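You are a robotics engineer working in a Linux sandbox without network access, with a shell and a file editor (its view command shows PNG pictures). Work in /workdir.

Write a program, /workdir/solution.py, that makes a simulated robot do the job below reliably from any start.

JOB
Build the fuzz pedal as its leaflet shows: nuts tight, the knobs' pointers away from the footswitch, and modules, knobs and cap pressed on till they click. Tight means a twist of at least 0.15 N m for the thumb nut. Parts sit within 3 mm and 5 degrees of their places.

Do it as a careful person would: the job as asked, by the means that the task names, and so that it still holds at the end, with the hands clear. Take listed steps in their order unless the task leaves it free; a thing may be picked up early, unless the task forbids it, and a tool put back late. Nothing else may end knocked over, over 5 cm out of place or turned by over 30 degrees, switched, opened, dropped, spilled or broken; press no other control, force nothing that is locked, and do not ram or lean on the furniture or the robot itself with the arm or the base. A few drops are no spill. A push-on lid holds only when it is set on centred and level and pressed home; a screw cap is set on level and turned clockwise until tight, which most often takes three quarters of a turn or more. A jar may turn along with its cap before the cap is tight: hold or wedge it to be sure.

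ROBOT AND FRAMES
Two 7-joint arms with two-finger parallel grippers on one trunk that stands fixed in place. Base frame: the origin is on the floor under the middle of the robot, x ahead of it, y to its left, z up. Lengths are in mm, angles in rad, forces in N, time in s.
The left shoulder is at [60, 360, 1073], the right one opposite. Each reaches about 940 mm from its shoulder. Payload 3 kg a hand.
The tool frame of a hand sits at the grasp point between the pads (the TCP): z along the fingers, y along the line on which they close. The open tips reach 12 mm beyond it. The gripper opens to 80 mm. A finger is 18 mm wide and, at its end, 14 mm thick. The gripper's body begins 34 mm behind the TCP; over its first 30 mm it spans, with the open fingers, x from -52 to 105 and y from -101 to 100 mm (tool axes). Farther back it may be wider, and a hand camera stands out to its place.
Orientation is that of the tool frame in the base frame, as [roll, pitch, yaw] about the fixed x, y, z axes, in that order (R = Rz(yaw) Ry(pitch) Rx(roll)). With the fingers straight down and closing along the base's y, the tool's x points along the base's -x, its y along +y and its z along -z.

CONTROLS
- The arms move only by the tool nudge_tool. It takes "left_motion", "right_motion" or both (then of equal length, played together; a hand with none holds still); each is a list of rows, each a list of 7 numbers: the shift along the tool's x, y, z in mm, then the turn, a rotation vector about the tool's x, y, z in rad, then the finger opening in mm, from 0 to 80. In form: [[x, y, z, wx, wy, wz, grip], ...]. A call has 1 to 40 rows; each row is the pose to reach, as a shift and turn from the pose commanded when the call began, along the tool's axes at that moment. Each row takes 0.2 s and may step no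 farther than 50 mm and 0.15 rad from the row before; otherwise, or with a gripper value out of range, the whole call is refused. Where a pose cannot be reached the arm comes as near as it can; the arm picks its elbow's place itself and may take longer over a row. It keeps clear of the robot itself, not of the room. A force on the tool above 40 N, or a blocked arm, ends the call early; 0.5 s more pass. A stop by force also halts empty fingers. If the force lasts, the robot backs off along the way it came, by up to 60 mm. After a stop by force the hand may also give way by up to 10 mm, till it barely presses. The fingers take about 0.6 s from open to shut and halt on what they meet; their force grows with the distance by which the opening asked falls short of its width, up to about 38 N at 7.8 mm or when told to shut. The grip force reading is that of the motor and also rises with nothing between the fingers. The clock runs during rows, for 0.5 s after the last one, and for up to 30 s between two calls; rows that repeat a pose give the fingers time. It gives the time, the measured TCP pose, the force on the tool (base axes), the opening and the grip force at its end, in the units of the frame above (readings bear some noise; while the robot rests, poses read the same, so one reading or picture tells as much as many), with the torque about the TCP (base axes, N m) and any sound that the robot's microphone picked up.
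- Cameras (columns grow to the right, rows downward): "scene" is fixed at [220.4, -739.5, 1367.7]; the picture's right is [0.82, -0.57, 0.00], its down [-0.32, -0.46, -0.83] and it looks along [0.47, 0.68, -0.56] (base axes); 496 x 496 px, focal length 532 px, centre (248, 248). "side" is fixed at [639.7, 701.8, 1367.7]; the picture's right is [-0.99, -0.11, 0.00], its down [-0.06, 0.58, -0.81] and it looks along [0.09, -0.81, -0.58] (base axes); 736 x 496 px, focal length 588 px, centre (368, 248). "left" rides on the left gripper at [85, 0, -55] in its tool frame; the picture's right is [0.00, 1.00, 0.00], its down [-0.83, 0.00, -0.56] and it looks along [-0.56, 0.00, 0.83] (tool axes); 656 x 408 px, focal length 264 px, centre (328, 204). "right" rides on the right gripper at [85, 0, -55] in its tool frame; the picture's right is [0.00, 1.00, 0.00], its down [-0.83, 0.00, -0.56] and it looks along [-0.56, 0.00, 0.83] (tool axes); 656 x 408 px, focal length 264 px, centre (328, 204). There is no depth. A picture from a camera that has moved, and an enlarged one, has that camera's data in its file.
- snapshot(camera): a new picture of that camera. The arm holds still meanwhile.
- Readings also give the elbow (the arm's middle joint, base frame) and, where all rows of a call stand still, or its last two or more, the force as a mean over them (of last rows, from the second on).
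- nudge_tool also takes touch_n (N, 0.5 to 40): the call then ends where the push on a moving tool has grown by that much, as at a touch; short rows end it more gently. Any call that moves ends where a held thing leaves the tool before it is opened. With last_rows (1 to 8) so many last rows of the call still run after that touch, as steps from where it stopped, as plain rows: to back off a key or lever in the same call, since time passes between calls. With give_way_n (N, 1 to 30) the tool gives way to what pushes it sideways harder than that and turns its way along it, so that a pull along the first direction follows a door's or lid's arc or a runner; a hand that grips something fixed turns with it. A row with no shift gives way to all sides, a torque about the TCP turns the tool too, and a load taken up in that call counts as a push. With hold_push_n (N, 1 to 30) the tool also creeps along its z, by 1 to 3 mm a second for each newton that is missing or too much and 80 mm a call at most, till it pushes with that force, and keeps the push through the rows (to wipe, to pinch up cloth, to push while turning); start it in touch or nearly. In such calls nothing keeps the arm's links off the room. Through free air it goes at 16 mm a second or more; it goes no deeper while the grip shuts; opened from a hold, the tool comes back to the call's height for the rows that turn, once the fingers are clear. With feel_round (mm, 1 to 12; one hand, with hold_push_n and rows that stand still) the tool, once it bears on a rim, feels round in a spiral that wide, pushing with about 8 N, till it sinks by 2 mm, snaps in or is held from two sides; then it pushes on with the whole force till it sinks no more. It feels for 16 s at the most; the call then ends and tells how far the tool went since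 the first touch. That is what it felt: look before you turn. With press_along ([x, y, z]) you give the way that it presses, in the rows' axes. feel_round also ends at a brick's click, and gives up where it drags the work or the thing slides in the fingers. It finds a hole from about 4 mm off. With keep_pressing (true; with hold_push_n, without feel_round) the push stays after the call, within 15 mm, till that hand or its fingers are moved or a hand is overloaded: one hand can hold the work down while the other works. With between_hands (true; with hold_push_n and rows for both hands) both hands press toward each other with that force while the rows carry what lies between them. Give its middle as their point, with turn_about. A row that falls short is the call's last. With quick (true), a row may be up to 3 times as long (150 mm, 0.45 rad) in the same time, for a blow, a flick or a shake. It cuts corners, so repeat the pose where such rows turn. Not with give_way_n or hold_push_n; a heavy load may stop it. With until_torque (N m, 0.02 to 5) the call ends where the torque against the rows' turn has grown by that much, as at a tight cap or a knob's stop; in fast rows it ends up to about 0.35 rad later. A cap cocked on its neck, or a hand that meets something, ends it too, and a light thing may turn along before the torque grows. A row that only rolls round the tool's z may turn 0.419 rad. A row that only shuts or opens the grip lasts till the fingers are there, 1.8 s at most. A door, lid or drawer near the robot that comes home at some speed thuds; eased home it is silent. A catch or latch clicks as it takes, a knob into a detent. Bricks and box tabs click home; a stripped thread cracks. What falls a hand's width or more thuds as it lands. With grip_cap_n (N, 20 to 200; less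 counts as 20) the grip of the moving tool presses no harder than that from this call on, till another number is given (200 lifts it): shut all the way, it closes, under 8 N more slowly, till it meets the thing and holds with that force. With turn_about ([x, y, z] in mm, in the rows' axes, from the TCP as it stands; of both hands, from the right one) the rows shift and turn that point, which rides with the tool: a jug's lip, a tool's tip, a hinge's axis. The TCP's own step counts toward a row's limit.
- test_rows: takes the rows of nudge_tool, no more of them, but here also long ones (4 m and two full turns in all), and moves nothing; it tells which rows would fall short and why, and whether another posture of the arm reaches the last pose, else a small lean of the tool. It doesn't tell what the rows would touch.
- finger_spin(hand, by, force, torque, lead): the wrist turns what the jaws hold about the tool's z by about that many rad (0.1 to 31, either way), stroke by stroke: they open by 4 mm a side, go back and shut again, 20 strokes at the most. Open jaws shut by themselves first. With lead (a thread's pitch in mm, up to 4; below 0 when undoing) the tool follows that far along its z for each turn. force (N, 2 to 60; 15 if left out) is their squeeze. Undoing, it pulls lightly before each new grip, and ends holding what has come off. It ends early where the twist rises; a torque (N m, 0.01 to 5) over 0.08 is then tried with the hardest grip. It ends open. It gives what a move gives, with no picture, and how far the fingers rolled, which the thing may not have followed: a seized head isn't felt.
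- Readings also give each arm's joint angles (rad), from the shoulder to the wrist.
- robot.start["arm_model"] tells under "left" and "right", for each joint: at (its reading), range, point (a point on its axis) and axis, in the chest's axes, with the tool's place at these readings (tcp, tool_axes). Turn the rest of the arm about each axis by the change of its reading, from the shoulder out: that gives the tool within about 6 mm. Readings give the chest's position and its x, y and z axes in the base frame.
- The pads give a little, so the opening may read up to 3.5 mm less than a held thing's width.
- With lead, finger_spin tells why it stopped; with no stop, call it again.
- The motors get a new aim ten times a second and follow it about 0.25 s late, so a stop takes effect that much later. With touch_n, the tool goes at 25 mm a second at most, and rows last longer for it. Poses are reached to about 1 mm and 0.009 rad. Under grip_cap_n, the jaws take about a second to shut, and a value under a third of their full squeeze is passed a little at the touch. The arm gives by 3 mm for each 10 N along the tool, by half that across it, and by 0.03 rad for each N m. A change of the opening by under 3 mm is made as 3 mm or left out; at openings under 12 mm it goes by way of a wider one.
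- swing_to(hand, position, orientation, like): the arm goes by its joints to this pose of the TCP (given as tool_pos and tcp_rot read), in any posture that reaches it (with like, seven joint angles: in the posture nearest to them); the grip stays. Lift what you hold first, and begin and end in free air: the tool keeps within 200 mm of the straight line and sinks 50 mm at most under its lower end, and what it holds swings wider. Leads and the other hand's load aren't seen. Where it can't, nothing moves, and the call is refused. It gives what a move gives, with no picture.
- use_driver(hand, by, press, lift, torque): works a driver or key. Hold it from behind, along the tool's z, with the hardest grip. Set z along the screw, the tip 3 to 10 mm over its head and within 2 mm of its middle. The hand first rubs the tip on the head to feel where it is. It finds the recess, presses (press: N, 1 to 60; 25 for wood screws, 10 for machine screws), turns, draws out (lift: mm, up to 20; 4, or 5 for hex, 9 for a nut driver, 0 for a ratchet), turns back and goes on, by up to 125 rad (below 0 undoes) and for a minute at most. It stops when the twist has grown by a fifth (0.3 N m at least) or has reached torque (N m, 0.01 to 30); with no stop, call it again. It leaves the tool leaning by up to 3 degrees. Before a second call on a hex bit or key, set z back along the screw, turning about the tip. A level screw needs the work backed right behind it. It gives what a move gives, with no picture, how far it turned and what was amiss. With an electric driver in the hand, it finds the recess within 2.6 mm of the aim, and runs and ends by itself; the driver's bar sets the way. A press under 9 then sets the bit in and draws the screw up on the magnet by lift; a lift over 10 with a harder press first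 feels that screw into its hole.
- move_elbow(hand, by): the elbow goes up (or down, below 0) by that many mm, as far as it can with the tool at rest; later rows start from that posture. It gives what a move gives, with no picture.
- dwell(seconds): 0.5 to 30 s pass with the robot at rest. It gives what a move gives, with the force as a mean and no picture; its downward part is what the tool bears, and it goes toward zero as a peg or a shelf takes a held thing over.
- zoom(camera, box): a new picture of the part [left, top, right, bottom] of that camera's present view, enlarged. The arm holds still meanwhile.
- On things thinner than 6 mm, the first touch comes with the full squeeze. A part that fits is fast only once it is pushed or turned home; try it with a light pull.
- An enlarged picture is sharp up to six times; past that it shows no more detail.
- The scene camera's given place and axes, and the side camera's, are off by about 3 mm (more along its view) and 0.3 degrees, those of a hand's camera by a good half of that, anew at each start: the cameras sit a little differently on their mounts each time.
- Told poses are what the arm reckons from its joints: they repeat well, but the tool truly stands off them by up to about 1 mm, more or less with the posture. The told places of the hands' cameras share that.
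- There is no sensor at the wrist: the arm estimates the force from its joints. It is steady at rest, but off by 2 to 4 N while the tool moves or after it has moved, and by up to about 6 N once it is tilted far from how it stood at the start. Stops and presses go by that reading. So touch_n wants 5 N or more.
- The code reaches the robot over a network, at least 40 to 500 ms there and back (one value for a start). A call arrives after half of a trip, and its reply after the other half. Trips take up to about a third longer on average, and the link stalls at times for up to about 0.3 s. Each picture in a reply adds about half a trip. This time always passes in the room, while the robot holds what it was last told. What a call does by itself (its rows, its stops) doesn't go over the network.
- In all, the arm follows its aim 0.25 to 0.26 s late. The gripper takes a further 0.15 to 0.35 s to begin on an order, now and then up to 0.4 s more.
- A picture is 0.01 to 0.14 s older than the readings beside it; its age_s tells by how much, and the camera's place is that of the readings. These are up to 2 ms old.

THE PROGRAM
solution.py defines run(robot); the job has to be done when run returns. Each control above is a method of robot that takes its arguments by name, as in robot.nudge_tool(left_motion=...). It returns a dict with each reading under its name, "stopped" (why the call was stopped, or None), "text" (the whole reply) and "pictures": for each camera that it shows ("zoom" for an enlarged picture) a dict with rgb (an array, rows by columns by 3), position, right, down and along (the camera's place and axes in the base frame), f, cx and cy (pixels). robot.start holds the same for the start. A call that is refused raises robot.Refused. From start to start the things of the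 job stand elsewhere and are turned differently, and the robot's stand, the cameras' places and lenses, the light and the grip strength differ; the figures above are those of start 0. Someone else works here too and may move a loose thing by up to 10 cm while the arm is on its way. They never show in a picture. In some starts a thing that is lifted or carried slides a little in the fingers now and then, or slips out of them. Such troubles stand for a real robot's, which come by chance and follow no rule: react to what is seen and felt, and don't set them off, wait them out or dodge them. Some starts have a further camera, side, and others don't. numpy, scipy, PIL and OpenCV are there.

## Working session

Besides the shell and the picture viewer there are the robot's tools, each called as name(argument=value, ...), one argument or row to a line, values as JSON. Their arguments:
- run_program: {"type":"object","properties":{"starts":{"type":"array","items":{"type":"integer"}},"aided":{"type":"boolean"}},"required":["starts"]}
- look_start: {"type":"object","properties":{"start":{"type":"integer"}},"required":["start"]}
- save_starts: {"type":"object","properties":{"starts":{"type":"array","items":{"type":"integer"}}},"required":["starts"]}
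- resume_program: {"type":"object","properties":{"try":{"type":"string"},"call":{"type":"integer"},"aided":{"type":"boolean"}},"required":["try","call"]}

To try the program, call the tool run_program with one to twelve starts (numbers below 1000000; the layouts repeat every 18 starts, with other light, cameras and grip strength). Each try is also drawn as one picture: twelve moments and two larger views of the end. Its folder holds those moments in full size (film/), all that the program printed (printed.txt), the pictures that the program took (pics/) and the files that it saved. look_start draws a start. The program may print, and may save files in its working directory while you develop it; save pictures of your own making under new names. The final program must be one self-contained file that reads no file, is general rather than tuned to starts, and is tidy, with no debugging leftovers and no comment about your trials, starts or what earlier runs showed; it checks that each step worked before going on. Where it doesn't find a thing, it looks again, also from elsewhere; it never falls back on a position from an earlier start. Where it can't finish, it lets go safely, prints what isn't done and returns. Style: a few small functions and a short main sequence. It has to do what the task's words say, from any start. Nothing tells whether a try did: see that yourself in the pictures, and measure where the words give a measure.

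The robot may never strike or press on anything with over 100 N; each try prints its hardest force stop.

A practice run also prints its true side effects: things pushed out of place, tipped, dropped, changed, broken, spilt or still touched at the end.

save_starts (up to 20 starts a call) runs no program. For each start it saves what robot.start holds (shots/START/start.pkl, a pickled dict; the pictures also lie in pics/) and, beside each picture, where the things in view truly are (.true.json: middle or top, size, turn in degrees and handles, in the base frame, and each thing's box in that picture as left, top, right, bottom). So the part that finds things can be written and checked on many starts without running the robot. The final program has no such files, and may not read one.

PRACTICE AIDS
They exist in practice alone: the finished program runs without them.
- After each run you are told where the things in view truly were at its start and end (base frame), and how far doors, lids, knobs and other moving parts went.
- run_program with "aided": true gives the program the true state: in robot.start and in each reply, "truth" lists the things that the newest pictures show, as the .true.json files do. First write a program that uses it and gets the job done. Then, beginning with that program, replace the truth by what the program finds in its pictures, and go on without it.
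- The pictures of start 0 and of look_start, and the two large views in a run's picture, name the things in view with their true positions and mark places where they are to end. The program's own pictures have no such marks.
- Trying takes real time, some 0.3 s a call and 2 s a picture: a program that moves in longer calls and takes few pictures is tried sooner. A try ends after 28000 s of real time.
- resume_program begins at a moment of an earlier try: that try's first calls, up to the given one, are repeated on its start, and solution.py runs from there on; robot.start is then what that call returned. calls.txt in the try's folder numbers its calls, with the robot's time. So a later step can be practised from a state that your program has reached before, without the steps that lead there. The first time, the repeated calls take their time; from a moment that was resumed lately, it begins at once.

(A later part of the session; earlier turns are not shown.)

```bash
cd /workdir; cat src/d_arm.py src/e_find.py
```

```text
# ---------------------------------------------------------------- the hands

TIP, PLAY = 12.0, 6.0
PITCH, TIGHT = 0.8, 0.3
PUSHES = (24, 30, 36, 40)
EASY_POSTURE = [0, 0.2, 0, 2.1, 0, 0.9]
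DOWN = frame(turn=(0, np.pi, 0))
MOUNT = frame((85, 0, -55), (0, -np.radians(34.25), 0)) @ level((0, 0, 0), np.pi / 2)
# Edges of the two fingers that the hand's camera sees, in the tool frame with the jaws shut.
FINGER_CORNERS = np.array([
    [(9, -13.9, 9.17), (9, -8.86, 9.55), (9, -8.95, -6.07), (9, -14.05, -6.07),
     (9, -15.43, -6.2), (10, -21.48, -16.81), (9, -7.27, -6.46), (-9, -7.27, -6.5)],
    [(9, 14.22, 9.33), (9, 9.09, 9.59), (9, 9.23, -6.18), (9, 14.31, -6.19),
     (9, 15.65, -6.01), (10, 21.51, -16.39), (9, 7.39, -6.57), (-9, 7.37, -6.57)]])
FINGER_EDGES = [(0, 1), (1, 2), (3, 0), (4, 5), (6, 7)]


def finger_solids():
    rings = [[(-x, 0, z), (x, 0, z), (x, y, z), (-x, y, z)]
             for x, y, z in ((11, 26, -34), (10, 21.5, -17), (9.2, 14.5, -5), (9.2, 14.2, TIP))]
    return [Solid(low, high, None) for low, high in zip(rings, rings[1:])]


FINGER = Shape(finger_solids())
PALM = Shape([box((-32, 32), (-101, 101), (-64, -34), None), box((-52, -32), (-25, 25), (-70, -46), None),
              box((60, 105), (-15, 15), (-80, -36), None), rod(0, 0, 48, (-160, -64), None, sides=8)])


def finger_poses(gap):
    return [spin @ frame((0, gap / 2, 0)) for spin in spins(2)]


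def finger_points(gap):
    return np.vstack([apply(pose, FINGER.filling) for pose in finger_poses(gap)])


class FingerEdges:
    """The fingers' sharp edges at an opening, in the form that fit takes."""
    middle, radius = np.zeros(3), 0

    def __init__(self, gap):
        corners = FINGER_CORNERS + np.array([[(0, -gap / 2, 0)], [(0, gap / 2, 0)]])
        start, end = (corners[:, ends].reshape(-1, 3) for ends in np.transpose(FINGER_EDGES))
        shares = np.linspace(0.2, 0.8, 12)
        self.points = np.vstack([start + share * (end - start) for share in shares])
        self.along = np.vstack([unit(end - start)] * len(shares))

    def contours(self, pose, eye, gap):
        return apply(pose, self.points), self.along @ pose[:3, :3].T, np.ones(len(self.points), bool)


def hand_pose(place, yaw=0.0, tilt=(0, 0, 0)):
    """Fingers down, turned by yaw and then tilted by a rotation vector."""
    return frame(place, tilt) @ level((0, 0, 0), yaw) @ DOWN


def tilt_of(hand):
    axis = np.cross(-UP, hand[:3, 2])
    return unit(axis) * np.arctan2(np.linalg.norm(axis), -hand[2, 2])


def wrapped(angle):
    return (angle + np.pi) % (2 * np.pi) - np.pi


class Arm:
    """One arm with its gripper and camera. Its poses are reckoned from the camera's told place."""

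    def __init__(self, robot, name):
        self.robot, self.name, self.side = robot, name, 1 if name == "left" else -1
        model = robot.start["arm_model"][name]
        self.shoulder = np.array(model["point"][0]) + robot.start["chest position"]
        self.roll_sense = np.sign(np.dot(model["axis"][-1], model["tool_axes"][2]))
        self.roll_range = sorted(self.roll_sense * np.array(model["range"][-1]))
        self.mount, self.grey, self.opening = MOUNT, np.full(3, 60.0), 80.0
        self.offset, self.twist, self.slack = np.zeros(3), np.zeros(3), frame()
        self.held, self.hold, self.clicked = None, None, False
        self.focus = robot.start["pictures"][name]["f"]
        self.read(robot.start)

    def read(self, reply):
        turn = Rotation.from_euler("xyz", reply[self.name + "_tcp_rot"]).as_rotvec()
        self.told = frame(reply[self.name + "_tool_pos"], turn)
        self.gap, joints = reply[self.name + "_finger_gap"], reply[self.name + "_joint angles"]
        self.roll, self.elbow_drift = self.roll_sense * joints[-1], abs(joints[2])
        self.stopped = reply.get("stopped")
        self.clicked |= bool(re.search("heard.*(snap|click)", reply.get("text", "")))
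        self.reckon()

    def reckon(self):
        self.pose = shifted(turned(self.told, self.twist), self.offset)
        if self.held:
            self.held.pose = self.pose @ self.hold

    def picture(self, box=None):
        """The whole view of the hand's camera, or a box of it enlarged."""
        if box is None:
            picture = self.robot.snapshot(camera=self.name)["pictures"][self.name]
        else:
            picture = self.robot.zoom(camera=self.name, box=[int(edge) for edge in box])["pictures"]["zoom"]
        axes = np.transpose([picture[name] for name in ("right", "down", "along")])
        pose = frame(picture["position"], Rotation.from_matrix(axes).as_rotvec()) @ inverse(MOUNT)
        self.offset, self.twist = pose[:3, 3] - self.told[:3, 3], turn_of(pose @ inverse(self.told))
        self.reckon()
        fingers = [(FINGER, self.pose @ pose) for pose in finger_poses(self.gap)]
        return View(picture["rgb"], picture["f"], (picture["cx"] - 0.5, picture["cy"] - 0.5),
                    self.pose @ self.mount, self.grey, fingers)

    def close_up(self, points, margin):
        """An enlarged picture that holds the points with a margin."""
        local = apply(inverse(self.pose @ self.mount), points)
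        pixels = self.focus * local[:, :2] / np.maximum(local[:, 2:], 30)
        low, high, whole = pixels.min(axis=0), pixels.max(axis=0), np.array([328, 204])
        half = whole * np.clip((((high - low) / 2 + margin * self.focus / local[:, 2].mean()) / whole).max(), 0.17, 1)
        middle = np.clip((low + high) / 2 + whole, half, 2 * whole - half)
        return self.picture([*(middle - half), *(middle + half)])

    def calibrate(self):
        """Finds how the camera really sits, from where it sees the open fingers."""
        view = self.picture((128, 159, 528, 408))
        view.screens = []
        guesses = [self.pose @ frame(offset) for offset in product((0, -2, 2, -4, 4), repeat=3)]
        seen, _ = best_fit(FingerEdges(self.gap), guesses, [view], [2] * 3 + [0.001] * 3, 2.5)
        self.mount = inverse(seen) @ view.pose

    def see_held(self):
        """Measures how the held part sits in the fingers."""
        view = self.close_up(apply(self.held.pose, self.held.shape.corners), 6)
        pose = refind(self.held, view, [1, 0.08, 0.3, 0.01, 0.02, 0.02], self.pose[:3, [0, 2, 1]])
        self.hold = inverse(self.pose) @ pose
        self.reckon()

    def heading(self, place):
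        return np.arctan2(*(place - self.shoulder)[1::-1])

    def wrist_turn(self, hand):
        """How far the last joint stands from the middle of its range."""
        yaw = yaw_of(frame(turn=-tilt_of(hand)) @ hand @ DOWN)
        return wrapped(yaw - self.heading(hand[:3, 3]) + 0.85 * self.side)

    def effort(self, hand):
        """How awkward a pose of the hand is; infinite where it is out of reach."""
        place, fingers, tilt = hand[:3, 3], hand[:3, 2], np.linalg.norm(tilt_of(hand))
        back = self.shoulder - place
        stretch = np.linalg.norm(back + 207 * fingers - 88 * unit(back - fingers * (back @ fingers)))
        aside, turn = abs(wrapped(np.arctan2(fingers[1], fingers[0]) - self.heading(place))), abs(self.wrist_turn(hand))
        if stretch > 711 or turn > 2.5 or (tilt > 0.65 and aside < 1.0):
            return np.inf
        return tilt + max(0, stretch - 685) / 100 + 0.1 * max(0, turn - 1.5)

    def path(self, start, goal, step=45.0):
        """Evenly spaced poses from start to goal that keep the last joint within its range."""
        ends = [np.r_[hand[:3, 3], self.wrist_turn(hand) + self.heading(hand[:3, 3]) - 0.85 * self.side, tilt_of(hand)]
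                for hand in (start, goal)]
        change = ends[1] - ends[0]
        count = int(max(np.linalg.norm(change[:3]) / step, (abs(change[3]) + np.linalg.norm(change[4:])) / 0.135)) + 1
        return [hand_pose(way[:3], way[3], way[4:]) for way in np.linspace(*ends, count + 1)[1:]]

    def nudge(self, rows, **options):
        self.read(self.robot.nudge_tool(**{self.name + "_motion": np.array(rows, float).tolist()}, **options))

    def play(self, poses, **options):
        """Runs through poses. Rows count from the commanded pose, which is off the hand's by some slack."""
        steps = [inverse(self.pose @ self.slack) @ pose for pose in poses]
        self.nudge([(*step[:3, 3], *turn_of(step), self.opening) for step in steps], **options)
        miss = inverse(self.pose) @ poses[-1]
        followed = not self.stopped and np.linalg.norm(miss[:3, 3]) < 2 and np.linalg.norm(turn_of(miss)) < 0.015
        self.slack = frame(0.7 * miss[:3, 3], 0.7 * turn_of(miss)) if followed else frame()

    def move(self, goal, step=45.0, **options):
        """Moves in a line; gives False where the arm was stopped on the way."""
        for _ in range(12):
            poses = self.path(self.pose, goal, step)
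            most = 20 if step > 10 else 38
            self.play(poses + [goal] * 2 if len(poses) <= most else poses[:most], **options)
            if self.stopped or len(poses) <= most:
                break
        return not self.stopped

    def go(self, goal, step=45.0, **options):
        """Moves through free air."""
        arrived = self.move(goal, step, **options) and np.linalg.norm(self.pose[:3, 3] - goal[:3, 3]) < 12
        required(arrived, f"the {self.name} hand did not get where it was to go")

    def rise(self, height):
        if self.pose[2, 3] < height - 1:
            self.go(shifted(self.pose, (height - self.pose[2, 3]) * UP), 15 if self.held else 30)

    def withdraw(self, goal):
        """Goes to a pose high over the table, and into an easy posture there if the elbow has drifted aside."""
        self.rise(goal[2, 3] - 100)
        self.move(goal)
        if self.elbow_drift > 0.7 or np.linalg.norm((self.pose - goal)[:3, 3]) > 12:
            angles = Rotation.from_matrix(goal[:3, :3]).as_euler("xyz").tolist()
            self.read(self.robot.swing_to(hand=self.name, position=goal[:3, 3].tolist(), orientation=angles,
                                          like=EASY_POSTURE + [self.roll_sense * self.roll]))
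            self.slack = frame()

    def park(self):
        self.withdraw(hand_pose((540, 430 * self.side, 1000), -1.2 * self.side))

    def grip(self, opening):
        self.opening = float(opening)
        self.play([self.pose] * 2)

    def release(self, by=8.0, rise=25):
        self.held = None
        self.grip(min(80, self.gap + by))
        self.move(shifted(self.pose, rise * UP), 8)

    def feel(self):
        """Feels round with the held part, which bears on a rim, till it sinks in."""
        self.nudge([(0, 0, 0, 0, 0, 0, self.opening)] * 2, hold_push_n=8, feel_round=2.5)
        self.slack = frame()

    def press(self, forces):
        """Pushes straight down with one force after the other till the held part clicks; gives whether it has."""
        way = [shifted(self.pose, -depth * UP) for depth in range(1, 41)]
        for force in forces:
            if not self.clicked:
                self.play(way, touch_n=force)
        return self.clicked

    def screw(self, angle, step):
        """Turns the held nut clockwise, then takes a new hold of it; gives whether it resisted.

        The hand bears down while it turns, so that the light case does not turn along."""
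        angle = max(0, min(angle, self.roll_range[1] - 0.15 - self.roll))
        ahead = np.linspace(0, angle, int(angle / step) + 2)
        flats = min(9, (self.roll + angle - self.roll_range[0] - 0.25) // (np.pi / 6))
        back, sunk = angle - np.linspace(0, max(flats, 0) * np.pi / 6, 13), PITCH * angle / (2 * np.pi)
        rows = [(0, 0, 0), *((5, turn, 0) for turn in ahead), (sunk, angle, 0), (sunk, angle, 0)]
        rows += [(sunk, turn, 33) for turn in back]
        self.nudge([(0, 0, depth, 0, 0, turn, opening) for depth, turn, opening in rows], until_torque=TIGHT)
        self.slack = frame()
        return "torque" in (self.stopped or "")


# ---------------------------------------------------------------- finding things

TABLE = 745.0
PEDAL_SPREAD = [2, 2, 0.12, 0.0007, 0.0007, 0.02]


def mat_grey(view):
    """The colour of the mat, which is the least red of the large things in the middle of the table."""
    points = np.array([(x, y, TABLE) for x in range(590, 920, 10) for y in range(-250, 250, 10)])
    columns, rows = view.project(points[view.shows(points)]).astype(int).T
    colours = cv2.blur(view.rgb, (5, 5))[rows, columns].astype(float)
    warmth = colours[:, 0] / (colours[:, 2] + 1)
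    return colours[np.abs(warmth - np.percentile(warmth, 35)) < 0.15].mean(axis=0)


def find_mat(views):
    cells = np.stack(np.meshgrid(np.arange(500, 1000, 2), np.arange(-640, 640, 2), TABLE), axis=-1)[:, :, 0]
    votes = sum(cv2.remap(view.colours(0.6)["grey"] - np.float32(0.25), view.project(cells).astype(np.float32),
                          None, cv2.INTER_NEAREST) for view in views)
    sums = cv2.blur(votes, (173, 368), borderType=cv2.BORDER_CONSTANT)
    guess = level(cells[np.unravel_index(sums.argmax(), sums.shape)])
    pose, _ = fit(SHAPES["mat"], guess, views, [20, 20, 10, 0.002, 0.002, 0.03], reach=8)
    return Part("mat", level(pose[:3, 3], yaw_of(pose)))


def colour_spots(kind, view, known, height, count, atop):
    """The places in a view where a part's colour is densest.

    The known parts are left out or, to find what lies atop them, only their solids that could pass for it."""
    shape, grain = SHAPES[kind], (view.eye[2] - height) / view.f
    mask, size = view.colours(grain)[MAIN_COLOUR[kind]].astype(np.float32), int(shape.radius / grain)
    for part in known:
        for solid in part.shape.bodies:
            if not atop or solid.colour in (None, MAIN_COLOUR[kind]):
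                outline = cv2.convexHull(view.project(apply(part.pose, solid.corners)).astype(np.int32))
                cv2.fillConvexPoly(mask, outline, 0)
                cv2.polylines(mask, [outline], True, 0, int((2 if atop else 6) / grain))
    density, spots = cv2.blur(cv2.blur(mask, (size, size)), (size, size)), []
    while len(spots) < count and density.max() > 0.12:
        pixel = np.array(np.unravel_index(density.argmax(), density.shape))[::-1]
        cv2.circle(density, pixel, int(1.3 * size), 0, -1)
        place = view.ground(pixel, height + shape.middle[2])
        if 540 < place[0] < 980 and abs(place[1]) < 570 and view.shows(place[None])[0]:
            spots.append(place)
    return spots


def locate(kind, view, middle, span, relief):
    """Looks for a part that rests on the relief within span of a point; gives a rating, the match and its pose."""
    def fitted(rating, pose, uneven):
        pose, match = fit(shape, pose, [view], spread_on(uneven), max(2.0, shape.radius / 20))
        return rating + match - uneven * 3 / shape.radius, match, pose

    shape = SHAPES[kind]
    ground = np.median(relief.under(middle + shape.filling - shape.middle))
    middle = view.ground(view.project(middle), ground + shape.middle[2])
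    search = Search(shape, view, middle, span)
    flats = search.leaders(resting(shape, rest, middle - shape.middle[2] * UP) for rest in RESTS[kind])
    options = [fitted(*flat, False) for flat in flats]
    for rating, pose in flats:
        if is_uneven(shape, pose, relief) and max(match for _, match, _ in options) < 0.78:
            propped = search.prop(pose, relief)
            options += [fitted(*option, True) for option in (propped, search.climb(*propped), search.climb(rating, pose))]
    return max(options, key=lambda option: option[0])


def track(part, view):
    """The pose of a large part that may have been moved by a hand's width."""
    _, pose = Search(part.shape, view, part.middle, 110).best(turned(part.pose, yaw * UP) for yaw in np.arange(-0.6, 0.61, 0.03))
    return fit(part.shape, sweep(part.shape, pose, view, [12, 4]), [view], PEDAL_SPREAD)[0]


def refind(part, view, spread, axes=np.eye(3)):
    """The exact pose of a part that may have slid along the first two axes or turned about the third."""
    pose, match = fit(part.shape, part.pose, [view], spread, 1.5, axes)
    for spans, enough in (([4], 0.9), ([min(24, 0.6 * part.shape.radius), 4], 0.52)):
        if match < enough:
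            other, rival = fit(part.shape, sweep(part.shape, part.pose, view, spans, axes), [view], spread, 1.0, axes)
            pose, match = (other, rival) if rival > match + 0.08 else (pose, match)
    required(match > 0.4, f"the {part.kind} is not seen where it should be")
    return pose


def is_uneven(shape, pose, relief):
    return np.ptp(relief.under(apply(pose, shape.filling), 9)) > 1


def spread_on(uneven):
    return [4, 4, 4, 0.1, 0.1, 0.2] if uneven else [4, 4, 1, 0.007, 0.007, 0.2]


def find_parts(kind, count, views, mat, known, misses=()):
    """The likeliest parts of a kind in the views, other than the known ones, each with its rating.

    Places where a closer look has missed such a part count for less."""
    shape, relief, options, found = SHAPES[kind], Relief(mat, known), [], []
    for atop, view in product({False, any(part.mounted for part in known)}, views):
        for spot in colour_spots(kind, view, known, mat.pose[2, 3], count + (1 if shape.radius > 20 else 4), atop):
            if spot[1] * np.sign(view.eye[1]) > -120 and (not atop or relief.under(spot, 12) > mat.pose[2, 3] + 1):
                rating, _, pose = locate(kind, view, spot, max(10, 0.45 * shape.radius), relief)
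                missed = sum(miss.kind == kind and np.linalg.norm((miss.pose - pose)[:3, 3]) < 20 for miss in misses)
                options.append((rating - 0.3 * missed - 0.2 * atop, pose))
    for rating, pose in sorted(options, key=lambda option: 0.2 * lean_of(option[1]) - option[0]):
        part = Part(kind, pose)
        if all(np.linalg.norm(part.middle - other.middle) > 1.3 * shape.radius for _, other in found):
            found.append((rating, part))
    return found
```

```bash
cd /workdir; cat src/f_plan.py src/g_bench.py
```

```text
# ---------------------------------------------------------------- planning

Grasp = namedtuple("Grasp", "pose width cost direct")
Plan = namedtuple("Plan", "cost arm grasp goal final", defaults=[False])


def cheapest(plans):
    return min(plans, key=lambda plan: plan.cost, default=None)


def grips(point, angles, width, bites, most=-1, cost=0.0):
    """Ways to close on a point of a part, at angles to its x axis or (None) along its z axis.

    The fingertips pass the point by one of the bites; most is the tilt for which the pedal leaves room."""
    hands = [frame(point, (np.pi / 2, 0, 0)) if angle is None else hand_pose(point, np.radians(angle - 90))
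             for angle in angles]
    return [(hand @ half, width, bites, most, cost + 0.1 * (most < 0)) for hand in hands for half in spins(2)]


ALL_ROUND = range(0, 180, 15)
MODULE_GRIPS = [grip for angle, width, most in ((90, 16, 0), (0, 12.1, -1), (None, 19, -1))
                for grip in grips((0, 0, 9.5), [angle], width, (1.5, 0, -1.5, -3), most)]
GRIPS = {"case": grips((-58.4, 0, 33), [0], 3.2, (6,), 0.3) + grips((-58.4, -32, 33), [0], 3.2, (6,), 0.3, 0.4),
         "battery": grips((-1, 0, 13), [90], 26.4, (2,), 0) + grips((0, 0, 13), [0], 48, (5,))
         + grips((-16, 0, 13), [90], 26.4, (3, 0), cost=0.5) + grips((13, 0, 13), [90], 26.4, (3, 0), cost=0.5),
         "board": grips((*SWITCH, 15), [90], 18, (2,), 0.15) + grips((*SWITCH, 32), ALL_ROUND[::2], 12, (5,))
         + [grip for shaft in SHAFTS for grip in grips((*shaft, 29), ALL_ROUND[::2], 7.7, (7,))],
         "red": MODULE_GRIPS, "yellow": MODULE_GRIPS,
         "lid": grips((2, 0, 14), [0], 10, (7, 4), 0.3) + grips((2, 0, 14), [90], 40, (7, 4), 0.3, 0.1),
         "nut": grips((0, 0, 8.5), ALL_ROUND[::2], 24.2, (2.5, 1), 0),
         "knob": grips((0, 0, 8.25), ALL_ROUND, 18.8, (4, 0.5, -2), 0) + grips((0, 0, 8.25), [None], 16.5, (3, 0)),
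         "cap": grips((0, 0, 6.6), ALL_ROUND, 24.1, (3, -0.5), 0)}
TILTS = (0, 0.15, -0.15, 0.3, -0.3, 0.42, -0.42, 0.55, -0.55)
STEEPEST = 0.85
# The lean from which a part rights itself when let go.
SAFE_LEAN = {"red": 0.31, "yellow": 0.31, "knob": 0.45}


def grasps(part, direct):
    """Poses of the hand on a part, in the part's frame."""
    for square, width, bites, most, cost in GRIPS[part.kind]:
        quarter = min(np.arange(4) * np.pi / 2, key=lambda turn: (part.pose @ square @ frame(turn=(0, turn, 0)))[2, 2])
        for tilt, (rank, bite) in product(TILTS, enumerate(bites)):
            fits = abs(tilt) <= most
            if fits or not direct:
                pose = square @ frame(turn=(0, quarter + tilt, 0)) @ frame((0, 0, bite - TIP))
                if not PALM.nears(apply(inverse(pose), part.shape.corners), 3):
                    yield Grasp(pose, width, cost + 0.15 * rank + 0.5 * abs(tilt), fits)


def has_room(hand, gap, relief, margin=2):
    return (relief.clearance(apply(hand, finger_points(gap)), margin) > 0.45 * margin
            and relief.clearance(apply(hand, PALM.filling), 3 * margin) > 3)


def opening_for(part, grasp):
    return grasp.width + (PLAY / 2 if part.wedged else PLAY)


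def picks(bench, part, relief, direct=False):
    """The ways to take a part up from where it lies."""
    pose = relief.settle(part)
    for grasp, arm in product(grasps(part, direct), bench.arms):
        hand = pose @ grasp.pose
        effort = arm.effort(hand)
        if effort < 1.2 and has_room(hand, opening_for(part, grasp), relief, 0 if part.wedged else 2):
            change = 0.1 * min(angle_between(arm.pose, hand), 1) if arm is bench.active else 0.15
            tight = not has_room(hand, grasp.width + (PLAY if part.wedged else 16), relief)
            yield Plan(effort + grasp.cost + change + 0.3 * tight, arm, grasp, None)


def plan_direct(bench, part, seat):
    """The best way to bring a part to a pose with a single grasp, if there is one."""
    found, relief = [], bench.relief(part)
    for plan, twin in product(picks(bench, part, relief, True), part.twins):
        hand = seat @ twin @ plan.grasp.pose
        effort = plan.arm.effort(hand)
        if effort < 0.8 and relief.clearance(apply(hand, PALM.filling), 6) > 2:
            swing = abs(plan.arm.wrist_turn(hand) - plan.arm.wrist_turn(part.pose @ plan.grasp.pose))
            found.append(plan._replace(cost=plan.cost + effort + 0.03 * swing, goal=seat @ twin, final=True))
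    return cheapest(found)


def stand_ups(bench, part, relief):
    """The picks after which a part can be stood upright, each with the part's upright turn as its goal."""
    for plan, twin in product(picks(bench, part, relief), part.ends):
        grasp = twin @ plan.grasp.pose
        lean = np.linalg.norm(tilt_of(grasp)) - STEEPEST
        if lean < SAFE_LEAN.get(part.kind, 0) and (lean < -0.2 or grasp[2, 0] > 0):
            yield plan._replace(cost=plan.cost + 3 * max(0, lean), goal=twin)


def is_ready(bench, part, relief):
    """Whether a part can be taken just as it has to be held over each of its places in the pedal."""
    plans = [plan for plan in picks(bench, part, relief, True) if plan.cost < 0.6]
    return all(any(plan.arm.effort(seat.pose @ twin @ plan.grasp.pose) < 0.7 for plan, twin in product(plans, part.twins))
               for seat in bench.reserved if seat.kind == part.kind)


def can_stand_up(bench, part, relief):
    return any(stand_ups(bench, part, relief))


def free_spots(bench, part, arm, relief):
    """Places on the bare mat with room for a part and the fingers round it, the handiest first."""
    grid = np.stack(np.meshgrid(np.arange(-150, 151, 15), np.arange(-345, 346, 15), 0), axis=-1).reshape(-1, 3)
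    spots = apply(bench.mat.pose, grid)
    spots = spots[relief.under(spots, int(min(part.shape.radius + 16, 40))) < spots[:, 2] + 1]
    stretch = np.linalg.norm((spots - arm.shoulder)[:, :2], axis=1)
    return spots[np.argsort(np.linalg.norm(spots - part.middle, axis=1) + 3 * (stretch - 700).clip(0))]


def let_down(shape, pose, grasp):
    """A part as near to a resting pose as the hand can put it."""
    tilt, ground = tilt_of(pose @ grasp), apply(pose, shape.corners)[:, 2].min()
    leaning = turned(pose, unit(tilt) * min(0, STEEPEST - np.linalg.norm(tilt)))
    return resting(shape, leaning, np.r_[apply(pose, shape.middle)[:2], ground])


def landings(bench, part, plan, relief, count):
    """The plan with its goal on each of the handiest free spots, in every turn that the hand can reach."""
    arm, grasp = plan.arm, plan.grasp.pose
    turn = arm.wrist_turn(part.pose @ grasp)
    for spot in free_spots(bench, part, arm, relief)[:count]:
        goals = [resting(part.shape, spin @ plan.goal, spot) for spin in spins(12)]
        for goal in sorted(goals, key=lambda goal: abs(arm.wrist_turn(goal @ grasp) - turn)):
            hand = let_down(part.shape, goal, grasp) @ grasp
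            if (arm.effort(hand) < 1.2 and np.abs(relief.under(apply(goal, part.shape.filling), 6) - spot[2]).max() < 1
                    and has_room(hand, plan.grasp.width + PLAY, relief)):
                yield plan._replace(goal=goal)


def find_room(bench, part, plans, suits):
    """One of the plans with a free spot for its goal, where the part then lies so that it suits."""
    relief = bench.relief(part, also=bench.reserved)
    for (count, stride), plan in product(((25, 1), (200, 11)), sorted(plans, key=lambda plan: plan.cost)[:6]):
        for landing in islice(landings(bench, part, plan, relief, count), 0, 30 * stride, stride):
            if suits(bench, part.at(landing.goal), relief):
                return landing
    return None


def plan_aside(bench, part):
    """The best way to put a part on a free spot: ready to be mounted or, failing that, ready to be stood up."""
    relief = bench.relief(part)
    shifts = (plan._replace(goal=squared(part.pose)) for plan in picks(bench, part, relief))
    return find_room(bench, part, stand_ups(bench, part, relief), is_ready) or find_room(bench, part, shifts, can_stand_up)


def plan_toppling(bench, part, plan):
    """The way to lay a held, upside-down part on its side, from where it can be stood on its other end."""
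    return find_room(bench, part, [plan._replace(goal=inverse(plan.grasp.pose @ LYING))], can_stand_up)


def finished_pedal(pose):
    parts = [Part(kind, pose @ level(place)) for kind, seat in SEATS.items() for place in seat.places]
    return [Part("case", pose), *parts]


def route_to(case, goal):
    """Copies of the case along its way to a goal."""
    turn = turn_of(inverse(case.pose) @ goal)
    return [Part("case", shifted(case.pose @ frame(turn=share * turn), share * (goal - case.pose)[:3, 3]))
            for share in np.linspace(0.1, 1, 7)]


def in_the_way(bench, route):
    swept = Relief(bench.mat, route)
    return [part for part in bench.loose()
            if swept.under(apply(part.pose, part.shape.filling), 8).max() > bench.mat.pose[2, 3] + 20]


def plan_route(bench, goals):
    """The way of the case to that one of the goals for which there is the least to clear."""
    routes = [route_to(bench.first("case"), goal) for goal in goals]
    return min(routes, key=lambda route: sum(part.shape.radius + 20 for part in in_the_way(bench, route)))


def to_clear(bench, route):
    """The parts in the way of the case, and those that the pedal would hem in at its end."""
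    pedal, parts = finished_pedal(route[-1].pose), in_the_way(bench, route)
    for part in bench.loose():
        if part not in parts and np.linalg.norm(part.middle - pedal[0].middle) < 200:
            relief = Relief(bench.mat, pedal + [other for other in bench.loose() if other is not part])
            if not any(plan.cost < 1.1 for plan in stand_ups(bench, part, relief)):
                parts.append(part)
    return parts


# ---------------------------------------------------------------- moving things

class Bench:
    """The two arms and what is known of the things on the table."""

    def __init__(self, robot):
        self.arms, self.refused = [Arm(robot, "left"), Arm(robot, "right")], robot.Refused
        self.mat, self.parts, self.reserved, self.active = None, [], [], None
        self.known, self.misses, self.way_back, self.home, self.unchecked = False, [], None, None, None

    def first(self, kind):
        return required(next((part for part in self.parts if part.kind == kind), None), f"no {kind} is in sight")

    def loose(self):
        return [part for part in self.parts if not part.mounted]

    def pedal(self):
        return [part for part in self.parts if part.mounted]

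    def outside(self):
        """The member by which the pedal is best seen."""
        return next((part for part in self.pedal() if part.kind == "lid"), self.first("case"))

    def relief(self, without=None, also=()):
        return Relief(self.mat, [part for part in [*self.parts, *also] if part is not without])

    def update(self, part, pose):
        """Notes a new pose of a part; the members of the pedal go together."""
        change = pose @ inverse(part.pose)
        for member in self.parts:
            if member is part or member.mounted and part.mounted:
                member.pose = change @ member.pose

    def note_shut(self):
        """From now on the lid stands for the whole outside of the pedal."""
        self.first("lid").shape = SHAPES["shut case"]
        for member in self.pedal():
            member.covered = member.kind != "lid"

    def close_up(self, arm, part, margin, points=None):
        """A picture round a part or some points, with all other parts as things that may hide it."""
        view = arm.close_up(apply(part.pose, part.shape.corners) if points is None else points, margin)
        view.screens += [(other.shape, other.pose) for other in self.parts if other is not part and not other.covered]
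        return view

    def overview(self, arm):
        """A sharp picture of the hand's half of the table from straight above."""
        arm.rise(900)
        arm.opening = 80.0
        arm.withdraw(hand_pose((640, 240 * arm.side, 1060), np.pi, (0, -0.6, 0)))
        if self.mat is None:
            arm.calibrate()
        whole = arm.picture()
        boxes = [(left, top, left + 246, top + 153) for top in (27, 180) for left in (82, 328)]
        tiles = [arm.picture(box) for box in boxes]
        evened = [tile.rgb * (whole.rgb[top:bottom, left:right].mean(axis=(0, 1)) / tile.rgb.mean(axis=(0, 1)))
                  for tile, (left, top, right, bottom) in zip(tiles, boxes)]
        rgb = np.vstack([np.hstack(evened[:2]), np.hstack(evened[2:])]).clip(0, 255).astype(np.uint8)
        view = View(rgb, tiles[0].f, tiles[0].centre, whole.pose, arm.grey, whole.screens)
        arm.grey = view.grey = mat_grey(view)
        return view

    def survey(self):
        """Finds the pedal and all loose parts anew."""
        views = [self.overview(arm) for arm in sorted(self.arms, key=lambda arm: arm is not self.active)]
        self.active, self.mat = None, self.mat or find_mat(views)
        self.parts = self.pedal()
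        if self.parts:
            pedal = self.outside()
            view = min(views, key=lambda view: abs(view.eye[1] - pedal.middle[1]))
            self.update(pedal, track(pedal, view))
        for kind in dict.fromkeys(KIT):
            missing = KIT.count(kind) - sum(part.kind == kind for part in self.parts)
            if missing:
                found = find_parts(kind, missing, views, self.mat, self.parts, self.misses)
                self.parts += [part for _, part in found[:missing]]
        self.first("case").mounted = self.known = True

    def engage(self, arm):
        """Makes room for one arm by drawing the other back."""
        if arm is not self.active:
            next(other for other in self.arms if other is not arm).park()
            self.active = arm

    def travel(self, arm, goal):
        """Goes up, across and down to a pose, no higher than the things on the way call for."""
        self.engage(arm)
        points = [PALM.filling, finger_points(max(arm.opening, arm.gap))]
        points = np.vstack(points + ([apply(arm.hold, arm.held.shape.filling)] if arm.held else []))
        relief = self.relief(arm.held)
        needed = max(pose[2, 3] + 8 - relief.clearance(apply(pose, points), 8)
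                     for pose in [arm.pose] + arm.path(arm.pose, goal, 10))
        arm.rise(needed)
        arm.go(shifted(goal, max(0, needed - goal[2, 3]) * UP))

    def see_pedal(self, arm, member=None, points=None):
        """Measures where the pedal stands, from the whole of it or from one member of it round some points."""
        seen = member or self.outside()
        view = self.close_up(arm, seen, 20, points)
        self.update(seen, refind(seen, view, PEDAL_SPREAD))
        return view

    def look(self, arm, part):
        """Finds a part near where it was, from the hand's present place; gives the picture."""
        if part.mounted:
            return self.see_pedal(arm)
        view = self.close_up(arm, part, 12)
        rating, match, pose = locate(part.kind, view, part.middle, 12, self.relief(part))
        if rating < 1.0 or match < 0.45:
            self.misses.append(part)
            raise Trouble(f"the {part.kind} is not where it was")
        twins = [pose @ twin for twin in TWINS.get(part.kind, [UPRIGHT])]
        part.pose = min(twins, key=lambda twin: angle_between(twin, part.pose))
        return view

    def approach(self, part, planner):
        """Brings a hand over a part and plans anew with what it sees there; gives the plan and the picture."""
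        plan = required(planner() or cheapest(picks(self, part, Relief(self.mat, []))), f"the {part.kind} is out of reach")
        if plan.arm.elbow_drift > 0.9:
            plan.arm.park()
        for _ in range(4):
            arm = plan.arm
            arm.opening = opening_for(part, plan.grasp)
            self.travel(arm, shifted(part.pose @ plan.grasp.pose, 65 * UP))
            view, plan = self.look(arm, part), planner()
            if not plan or plan.arm is arm and angle_between(arm.pose, part.pose @ plan.grasp.pose) < 0.5:
                return plan, view
        raise Trouble(f"no steady way to take the {part.kind}")

    def take(self, part, planner):
        """Grips a part; gives the plan that goes with the grip, or None where there is no way."""
        plan, high = self.approach(part, planner)
        if not plan:
            return None
        arm, grasp = plan.arm, plan.grasp
        arm.opening = opening_for(part, grasp)
        self.travel(arm, shifted(part.pose @ grasp.pose, 45 * UP))
        arm.go(shifted(part.pose @ grasp.pose, 20 * UP), 8, touch_n=10)
        spread = PEDAL_SPREAD if part.mounted else spread_on(is_uneven(part.shape, part.pose, self.relief(part)))
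        pose, match = fit(part.shape, part.pose, [high, self.close_up(arm, part, 6)], spread, 1.5)
        required(match > 0.3, f"the {part.kind} is not where it was")
        self.update(part, pose)
        arm.go(shifted(part.pose @ grasp.pose, 12 * UP), 4, touch_n=8)
        arm.go(part.pose @ grasp.pose, 3, touch_n=8)
        arm.grip(0)
        arm.clicked = False
        required(-4 < arm.gap - grasp.width < 2, f"the fingers missed the {part.kind}")
        if not part.mounted:
            arm.held, arm.hold, self.way_back = part, inverse(arm.pose) @ part.pose, plan._replace(goal=part.pose)
        return plan

    def put_down(self, plan):
        """Sets the held part down where the plan has its goal."""
        arm, part = plan.arm, plan.arm.held
        hand = let_down(part.shape, plan.goal, inverse(arm.hold)) @ inverse(arm.hold)
        self.travel(arm, shifted(hand, 12 * UP))
        arm.go(shifted(hand, 10 * UP))
        if arm.move(shifted(hand, 3 * UP), 3, touch_n=9):
            arm.move(shifted(hand, -3 * UP), 1, touch_n=7)
        arm.release()
        part.pose, part.wedged = plan.goal, False

    def move_aside(self, part):
        """Puts a part on a free spot, if there is a way; gives whether there was."""
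        plan = plan_aside(self, part) and self.take(part, lambda: plan_aside(self, part))
        if plan:
            self.put_down(plan)
        return bool(plan)

    def let_go(self):
        """Puts back what is still held and opens the fingers."""
        self.known, arm = False, self.active
        with suppress(Trouble, self.refused):
            if arm and arm.held:
                arm.grip(0)
                if arm.gap > 3 and not arm.held.mounted:
                    self.put_down(self.way_back)
        with suppress(Trouble, self.refused):
            if arm and not arm.opening:
                arm.release()
```

```bash
cd /workdir; cat src/h_job.py; cat hooks.py lib.py lg.sh
```

```text
# ---------------------------------------------------------------- the job

def slide_pedal(bench, goal):
    """Slides the pedal over the mat till its case has the given pose."""
    case, member = bench.first("case"), bench.outside()
    goal = goal @ inverse(case.pose) @ member.pose
    plan = required(bench.take(member, lambda: plan_direct(bench, member, goal)), "no way to take hold of the pedal")
    bench.home = case.pose if bench.home is None else bench.home
    plan.arm.go(shifted(goal, (member.pose - goal)[2, 3] * UP) @ plan.grasp.pose, 6, touch_n=25)
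    bench.update(member, goal)
    plan.arm.release(rise=55)
    bench.see_pedal(plan.arm)


def shift_pedal(bench, goals):
    """Clears a way and slides the pedal to one of the goals."""
    route = plan_route(bench, goals)
    bench.reserved = route + finished_pedal(route[-1].pose)
    for part in to_clear(bench, route):
        bench.move_aside(part)
    slide_pedal(bench, route[-1].pose)


def draw_pedal_near(bench):
    """Brings the pedal to where both hands reach all of it from above, unless it stands there."""
    place = bench.first("case").pose[:3, 3]
    goals = [level((x, y, place[2])) for x in (690, 675) for y in (0, 12, -12, 24, -24)]
    if min(np.linalg.norm(goal[:3, 3] - place) for goal in goals) > 20:
        shift_pedal(bench, goals)
    bench.reserved = finished_pedal(bench.first("case").pose)


def set_free(bench, part):
    """Moves away what hems a part in, a loose thing or the pedal; failing that, the fingers do with less room."""
    case = bench.first("case")
    beside = bench.relief(part).under(part.middle) < case.pose[2, 3] + 4
    if any(picks(bench, part, Relief(bench.mat, bench.pedal()))):
        others = sorted(bench.loose(), key=lambda other: np.linalg.norm(other.middle - part.middle))
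        bench.reserved.append(Part("case", level(part.middle)))
        if any(bench.move_aside(other) for other in others[1:4]):
            return
    elif beside and any(picks(bench, part, Relief(bench.mat, []))):
        away = 60 * unit((case.middle - part.middle) * (1, 1, 0))
        shift_pedal(bench, [shifted(case.pose, apply(frame(turn=turn * UP), away)) for turn in (0, 0.5, -0.5)])
        return
    required(not part.wedged, f"no way to take the {part.kind}")
    part.wedged = True


def fetch(bench, kind, place):
    """Takes up a part for a place in the pedal, after standing it up or moving it into the open if need be."""
    def direct(part):
        return plan_direct(bench, part, bench.first("case").pose @ level(place))

    parts = required([part for part in bench.loose() if part.kind == kind], f"no {kind} is in sight")
    part = min(parts, key=lambda part: getattr(direct(part), "cost", np.inf))
    for _ in range(6):
        draw_pedal_near(bench)
        plan = bench.take(part, lambda: direct(part) or plan_aside(bench, part))
        if not plan:
            set_free(bench, part)
        elif plan.final:
            return part, plan
        else:
            bench.put_down(plan)
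    raise Trouble(f"the {kind} cannot be taken as it has to be held")


def insert(bench, arm, seat):
    """Lowers the held part into a seat, which is its pose in the pedal, till it bears there."""
    part, case = arm.held, bench.first("case")
    owner, _, entry, bears, _ = SEATS[part.kind]

    def hand(height):
        return shifted(case.pose @ seat @ inverse(arm.hold), height * UP)

    def is_in():
        return arm.pose[2, 3] < hand(bears + 2.5)[2, 3]

    high = max(entry + 14, 50 - apply(seat, part.shape.corners)[:, 2].min())
    arm.see_held()
    for _ in range(4):
        bench.travel(arm, hand(high))
        arm.see_held()
        bench.see_pedal(arm)
        arm.go(hand(high), 8)
        arm.go(hand(entry + 9), 4, touch_n=8)
        arm.see_held()
        bench.see_pedal(arm, bench.first(owner), apply(case.pose @ seat, 1.2 * part.shape.corners))
        if arm.move(hand(entry + 2), 2, touch_n=8):
            arm.move(hand(-3), 0.7, touch_n=6)
        if not is_in():
            arm.feel()
        if is_in():
            return
    raise Trouble(f"the {part.kind} does not go into its place")


def turn_over(bench, part, plan):
    """Lays down a module that proved to be upside down, noting which end belongs up."""
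    part.twins = [twin for twin in MODULE_TWINS if twin[2, 2] * part.pose[2, 2] < 0]
    plan.arm.rise(plan.arm.pose[2, 3] + 12)
    plan.arm.see_held()
    bench.put_down(required(plan_toppling(bench, part, plan), f"no room to turn the {part.kind} over"))


def tighten(bench, arm):
    """Runs the held nut down its stud till it lies on the lid and resists a slow twist too."""
    arm.held.mounted = True
    for _ in range(18):
        if arm.screw(min(4.8, arm.roll_range[1] - 0.8 - arm.roll), 0.4) and arm.screw(0.7, 0.05):
            with suppress(Trouble):
                arm.see_held()
            if arm.held.pose[2, 3] < bench.first("lid").pose[2, 3] + 5:
                return
    raise Stuck("a nut does not get tight")


def put_in(bench, kind, place):
    """Puts a part in its place in the pedal and makes it fast; gives the part and how it was held."""
    fixing = SEATS[kind].fixing
    for _ in range(3):
        part, plan = fetch(bench, kind, place)
        arm, seat = plan.arm, inverse(bench.first("case").pose) @ plan.goal
        insert(bench, arm, seat)
        if fixing == "thread":
            tighten(bench, arm)
        if fixing != "snap" or arm.press(PUSHES[:2] if len(part.ends) > 1 else PUSHES):
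            arm.release(4, rise=45)
            part.pose, part.mounted = bench.first("case").pose @ seat, True
            return part, plan
        required(kind in SOCKETS, f"the {kind} does not click")
        turn_over(bench, part, plan)
    raise Trouble(f"the {kind} does not click")


def seen_in_place(bench, part, plan, height=45):
    """The pose in which a mounted part is seen from above."""
    bench.travel(plan.arm, shifted(part.pose @ plan.grasp.pose, height * UP))
    bench.see_pedal(plan.arm, None if part.kind == "knob" else bench.first("case"))
    return refind(part, bench.close_up(plan.arm, part, 8), [2, 2, 2, 0.03, 0.03, 0.08])


def aim(bench, knob, plan):
    """Twists a knob on its shaft till it is seen to point away from the footswitch."""
    for _ in range(4):
        seen = seen_in_place(bench, knob, plan)
        twist = yaw_of(knob.pose @ inverse(seen))
        if abs(twist) < 0.03:
            return
        plan.arm.go(turned(knob.pose @ plan.grasp.pose, -twist * UP), 4, touch_n=8)
        plan.arm.grip(0)
        plan.arm.go(turned(plan.arm.pose, twist * UP))
        plan.arm.release(4, rise=45)
    required(abs(twist) < 0.07, "a knob does not point the right way")


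def check_seat(bench, part, plan):
    """Makes sure that a part that is only laid in sits in its place."""
    for height in (45, 80):
        with suppress(Trouble):
            seen = part.at(seen_in_place(bench, part, plan, height))
            if np.linalg.norm(seen.middle - part.middle) < 2.8 and angle_between(seen.pose, part.pose) < 0.06:
                return
    part.mounted, bench.unchecked = False, None
    raise Trouble(f"the {part.kind} does not sit in its place")


def mount(bench, kind, place):
    """Mounts a part and looks it over; after trouble in the looking, only that is done again."""
    bench.unchecked = bench.unchecked or put_in(bench, kind, place)
    if kind == "knob":
        aim(bench, *bench.unchecked)
    elif not SEATS[kind].fixing:
        check_seat(bench, *bench.unchecked)
    if kind == "lid":
        bench.note_shut()
    bench.unchecked = None


def attempt(bench, step, *details):
    """Does a step. After trouble it lets go, looks over the whole table again and starts the step anew."""
    for left in reversed(range(6)):
        try:
            if not bench.known:
                bench.survey()
            return step(bench, *details)
        except (Trouble, bench.refused) as trouble:
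            if not left:
                raise Stuck(trouble) from trouble
            bench.let_go()


def run(robot):
    bench = Bench(robot)
    to_mount = [(kind, place) for kind, seat in SEATS.items() for place in seat.places]
    try:
        attempt(bench, draw_pedal_near)
        while to_mount:
            attempt(bench, mount, *to_mount[0])
            to_mount.pop(0)
        attempt(bench, slide_pedal, bench.home)
    except Stuck as reason:
        bench.let_go()
        print(f"Stopped: {reason}. Not done:", ", ".join(kind for kind, _ in to_mount) or "putting the pedal back")
    for arm in bench.arms:
        with suppress(Trouble, bench.refused):
            arm.park()
# development only: logging, overlays, checkpoints
import os,traceback
from PIL import Image
np.set_printoptions(precision=2, suppress=True, linewidth=200)
CALLS=[0]; MADE=[0]; LIMIT=[int(open("/workdir/limit.txt").read())]; NOW=[0.0]; PIC=[0]; LAST={}; T0=time.time(); TAG=[str(os.getpid())+'-'+str(int(T0)%100000)]
class Spy:
    def __init__(s,r): s.r=r; s.start=r.start; s.Refused=r.Refused
    def __getattr__(s,n):
        f=getattr(s.r,n)
        def g(**k):
            CALLS[0]+=1; MADE[0]+=1
            if MADE[0]>LIMIT[0]: raise SystemExit('call limit')
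            try: out=f(**k)
            except s.Refused as e: say('REFUSED',e); raise
            NOW[0]=out.get('time_s',NOW[0]); LAST['r']=out
            if out.get('truth'): LAST['t']=out['truth']
            return out
        return g
def ptxt(p): return f'{p[:3,3]} yaw {np.degrees(yaw_of(p)):.1f} lean {np.degrees(lean_of(p)):.1f}'
def extra(text): return ' | '.join(l for l in text.split('\n') if l and not l.startswith(('time_s','left_','right_','chest','stops so far','left joints allow','right joints allow'))).replace('the force on the tool changed by as much as was asked','TOUCH').replace("; the commanded pose now lies on the row's line, as far along as the tool got",'').replace('; the commanded pose is now the measured one','')[:300]
def say(*a): print(f'[{CALLS[0]} {NOW[0]:.0f}s]',*a,file=open('log.txt','a'))
def F(s): return np.array(LAST['r'][s.name+'_wrist_force'])
_play=Arm.play
def play(s,poses,**k):
    _play(s,poses,**k); g=poses[-1]
    say('   ',s.name[0],len(poses),s.pose[:3,3],'e',s.pose[:3,3]-g[:3,3],(turn_of(s.pose@inverse(g))*1000).round(),'F',F(s),'g',round(s.opening,1),s.gap,k or '',extra(LAST['r'].get('text','')),'q',np.array(LAST['r'][s.name+'_joint angles']).round(1)[[0,1,2,4,5,6]] if len(poses)>8 and not k else '')
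Arm.play=play
_screw=Arm.screw
def screw(s,a,st):
    q=s.roll; r=_screw(s,a,st); say('  screw',f'{a:.2f} {st} q {q:.2f}>{s.roll:.2f}',s.pose[:3,3],'F',F(s),'T',LAST['r'][s.name+'_ft_torque'][2],s.gap,extra(LAST['r'].get('text',''))); return r
Arm.screw=screw
_feel=Arm.feel
def feel(s):
    p=s.pose[:3,3]; _feel(s); say('  FEEL',s.pose[:3,3]-p,'F',F(s),extra(LAST['r'].get('text','')))
Arm.feel=feel
def sname(shape): return next(n for n,x in SHAPES.items() if x is shape) if shape is not FINGER else 'FINGER'
def dump(what,part,view,args):
    pickle.dump(dict(what=what,call=CALLS[0],kind=part.kind,shape=sname(part.shape),pose=part.pose,args=args,jpg=cv2.imencode('.jpg',view.rgb,[1,96])[1],f=view.f,centre=view.centre,cam=view.pose,grey=view.grey,screens=[(sname(a),b) for a,b in view.screens],truth=LAST['r'].get('truth')),open('fits.pkl','ab'))
_best_fit=best_fit
def best_fit(*a):
    INNER[0]+=1
    try: return _best_fit(*a)
    finally: INNER[0]-=1
def overlay(view,shape,pose,k=1.0):
    im=cv2.resize(view.rgb,None,fx=k,fy=k,interpolation=cv2.INTER_CUBIC)
    _,px,n,sharp=view.contours(shape,pose,4/view.scale(apply(pose,shape.middle)))
    for p,s in zip(px,sharp): cv2.circle(im,tuple(int(round(x)) for x in ((p+0.5)*k-0.5)*16),12,(0,255,255) if s else (255,0,255),-1,cv2.LINE_AA,4)
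    return im
KINDS={'nine volt battery':'battery','circuit board':'board','pedal lid':'lid','red clipping module':'red','yellow clipping module':'yellow','thumb nut':'nut','pedal knob':'knob','footswitch cap':'cap','pedal board':'mat','pedal case':'case'}
def versus(name,shape,out):
    mid=apply(out,shape.middle); ts=[t for t in LAST['r'].get('truth') or [] if KINDS.get(t['name'])==name.replace('shut case','lid')]
    if not ts: return ''
    t=min(ts,key=lambda t:np.linalg.norm(mid-t['centre'])); return f"| T {np.round(mid-t['centre'],1)} yaw {(t['yaw']+270)%360-180:.0f} tilt {t['tilt']}"
_fit=fit; INNER=[0]; MATCH={}
def note(what,shape,pose,view,out,m):
    if view.rgb.shape[1]<=656:
        name=next((n for n,s in SHAPES.items() if s is shape),'fingers'); PIC[0]+=1; os.makedirs('o',exist_ok=True)
        Image.fromarray(overlay(view,shape,out)).save(f'o/{CALLS[0]:04d}_{name}.jpg',quality=85)
        say(' ',what,name,m,ptxt(out),'d',apply(out,shape.middle)-apply(pose,shape.middle),np.degrees(turn_of(out@inverse(pose))).round(1),versus(name,shape,out))
def fit(shape,pose,views,*a,**k):
    out,m=_fit(shape,pose,views,*a,**k); MATCH[out.tobytes()]=m
    if not INNER[0] and isinstance(shape,Shape): note('fit',shape,pose,views[-1],out,f'm {m:.2f}')
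    return out,m
_refind=refind
def refind(part,view,*a):
    INNER[0]+=1; MATCH.clear(); dump('refind',part,view,a)
    try: out=_refind(part,view,*a)
    except Trouble: note('REFIND FAILED',part.shape,part.pose,view,part.pose,f'best {max(MATCH.values()):.2f}'); raise
    finally: INNER[0]-=1
    note('refind',part.shape,part.pose,view,out,f'm {MATCH[out.tobytes()]:.2f}/{len(MATCH)}'); return out
_locate=locate
def locate(kind,view,middle,span,relief):
    INNER[0]+=1; MATCH.clear(); r,m,out=_locate(kind,view,middle,span,relief); INNER[0]-=1
    note('locate',SHAPES[kind],shifted(out,middle-apply(out,SHAPES[kind].middle)),view,out,f'r {r:.2f} m {m:.2f}'); return r,m,out
_survey=Bench.survey
def survey(s,*a,**k):
    _survey(s,*a,**k); say('SURVEY mat',ptxt(s.mat.pose))
    for p in s.parts: say('  ',p.kind,p.middle,f'yaw {np.degrees(yaw_of(p.pose)):.1f} lean {np.degrees(lean_of(p.pose)):.1f}',p.mounted or '')
Bench.survey=survey
_take=Bench.take
def take(s,part,planner):
    say('TAKE',part.kind,part.middle); p=_take(s,part,planner)
    if not p: say('NO WAY'); return p
    say('TOOK',p.arm.name,f'w {p.grasp.width} cost {p.cost:.2f} tilt {np.linalg.norm(tilt_of(p.arm.pose)):.2f}',p.final and 'final' or 'aside '+ptxt(p.goal)); return p
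Bench.take=take
_let_go=Bench.let_go
def let_go(s):
    e=sys.exc_info()[1]; msg=f'TROUBLE {e} '+'>'.join(f.name for f in traceback.extract_tb(e.__traceback__) if f.filename!='<string>'); say(msg); print(CALLS[0],msg); _let_go(s)
Bench.let_go=let_go
_insert=insert
def insert(b,arm,seat):
    _insert(b,arm,seat); say('INSERTED',arm.held.kind,ptxt(inverse(b.first('case').pose@seat)@arm.held.pose))
_attempt=attempt
def attempt(b,step,*d):
    if b.known: checkpoint(b,step.__name__+(d[0] if d and isinstance(d[0],str) else ''))
    return _attempt(b,step,*d)
class Pk(pickle.Pickler):
    def persistent_id(s,o):
        if isinstance(o,Shape): return ('shape',next(n for n,x in SHAPES.items() if x is o))
        if isinstance(o,Spy): return ('robot',)
        if isinstance(o,type) and o.__name__ in('Bench','Arm','Part','Plan','Grasp','Refused'): return ('class',o.__name__)
def checkpoint(b,tag):
    os.makedirs('/workdir/cp',exist_ok=True); Pk(open(f'/workdir/cp/{tag}_{CALLS[0]}_{NOW[0]:.1f}.pkl','wb')).dump((CALLS[0],b)); say('CHECKPOINT',tag,f'real {time.time()-T0:.0f}s')
def restore(robot):
    t=robot.start.get('time_s',0)
    if not t: return None
    here=np.array([robot.start[n+'_tool_pos'] for n in('left','right')])
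    class Un(pickle.Unpickler):
        def persistent_load(s,i): return SHAPES[i[1]] if i[0]=='shape' else robot if i[0]=='robot' else robot.Refused if i[1]=='Refused' else globals()[i[1]]
    if os.path.exists('/workdir/force.txt'):
        n,b=Un(open(open('/workdir/force.txt').read().strip(),'rb')).load(); b.known=False; CALLS[0]=n
        for p in b.parts+b.reserved: p.wedged=False
        for a in b.arms: a.held=None; a.read(robot.start)
        return b
    for f in sorted([f for f in glob.glob('/workdir/cp/*.pkl') if -0.15<t-float(f.rsplit('_',1)[1][:-4])<6],key=os.path.getmtime)[::-1]:
        n,b=Un(open(f,'rb')).load()
        for p in b.parts+b.reserved: p.wedged=False
        if np.abs(np.array([a.told[:3,3] for a in b.arms])-here).max()<1: CALLS[0]=n; NOW[0]=t; say('RESTORED',f); return b
_run=run
def run(robot):
    global Bench
    robot=Spy(robot); b=restore(robot)
    if b is not None:
        Bench=lambda r: b
        done=[p for p in b.parts if p.mounted]; base=inverse(b.first('case').pose); inner=attempt
        def skipping(b,step,*d):
            if step is draw_pedal_near and b.home is not None: return
            if step is mount and any(p.kind==d[0] and np.linalg.norm((base@p.pose)[:2,3]-d[1][:2])<5 for p in done): return
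            return inner(b,step,*d)
        globals()['attempt']=skipping
    _run(robot); print(f'real {time.time()-T0:.0f}s')
import glob,pickle,sys,time
for _f in sorted(glob.glob('/workdir/src/[a-h]_*.py')): exec(compile(open(_f).read(),_f,'exec'))
np.set_printoptions(precision=2, suppress=True, linewidth=170)
#!/bin/bash
# lg.sh run from to [width]
awk -v a=$2 -v b=$3 '{n=substr($1,2)+0} n>=a && n<=b' runs/$1/log.txt | cut -c1-${4:-210} | sed -E "s/ +/ /g; s/\[ /[/g; s/ \]/]/g; s/\{'touch_n': ([0-9]+)\}/t\1/; s/stopped in row ([0-9]+) \((left|right) hand\):/r\1/"
```

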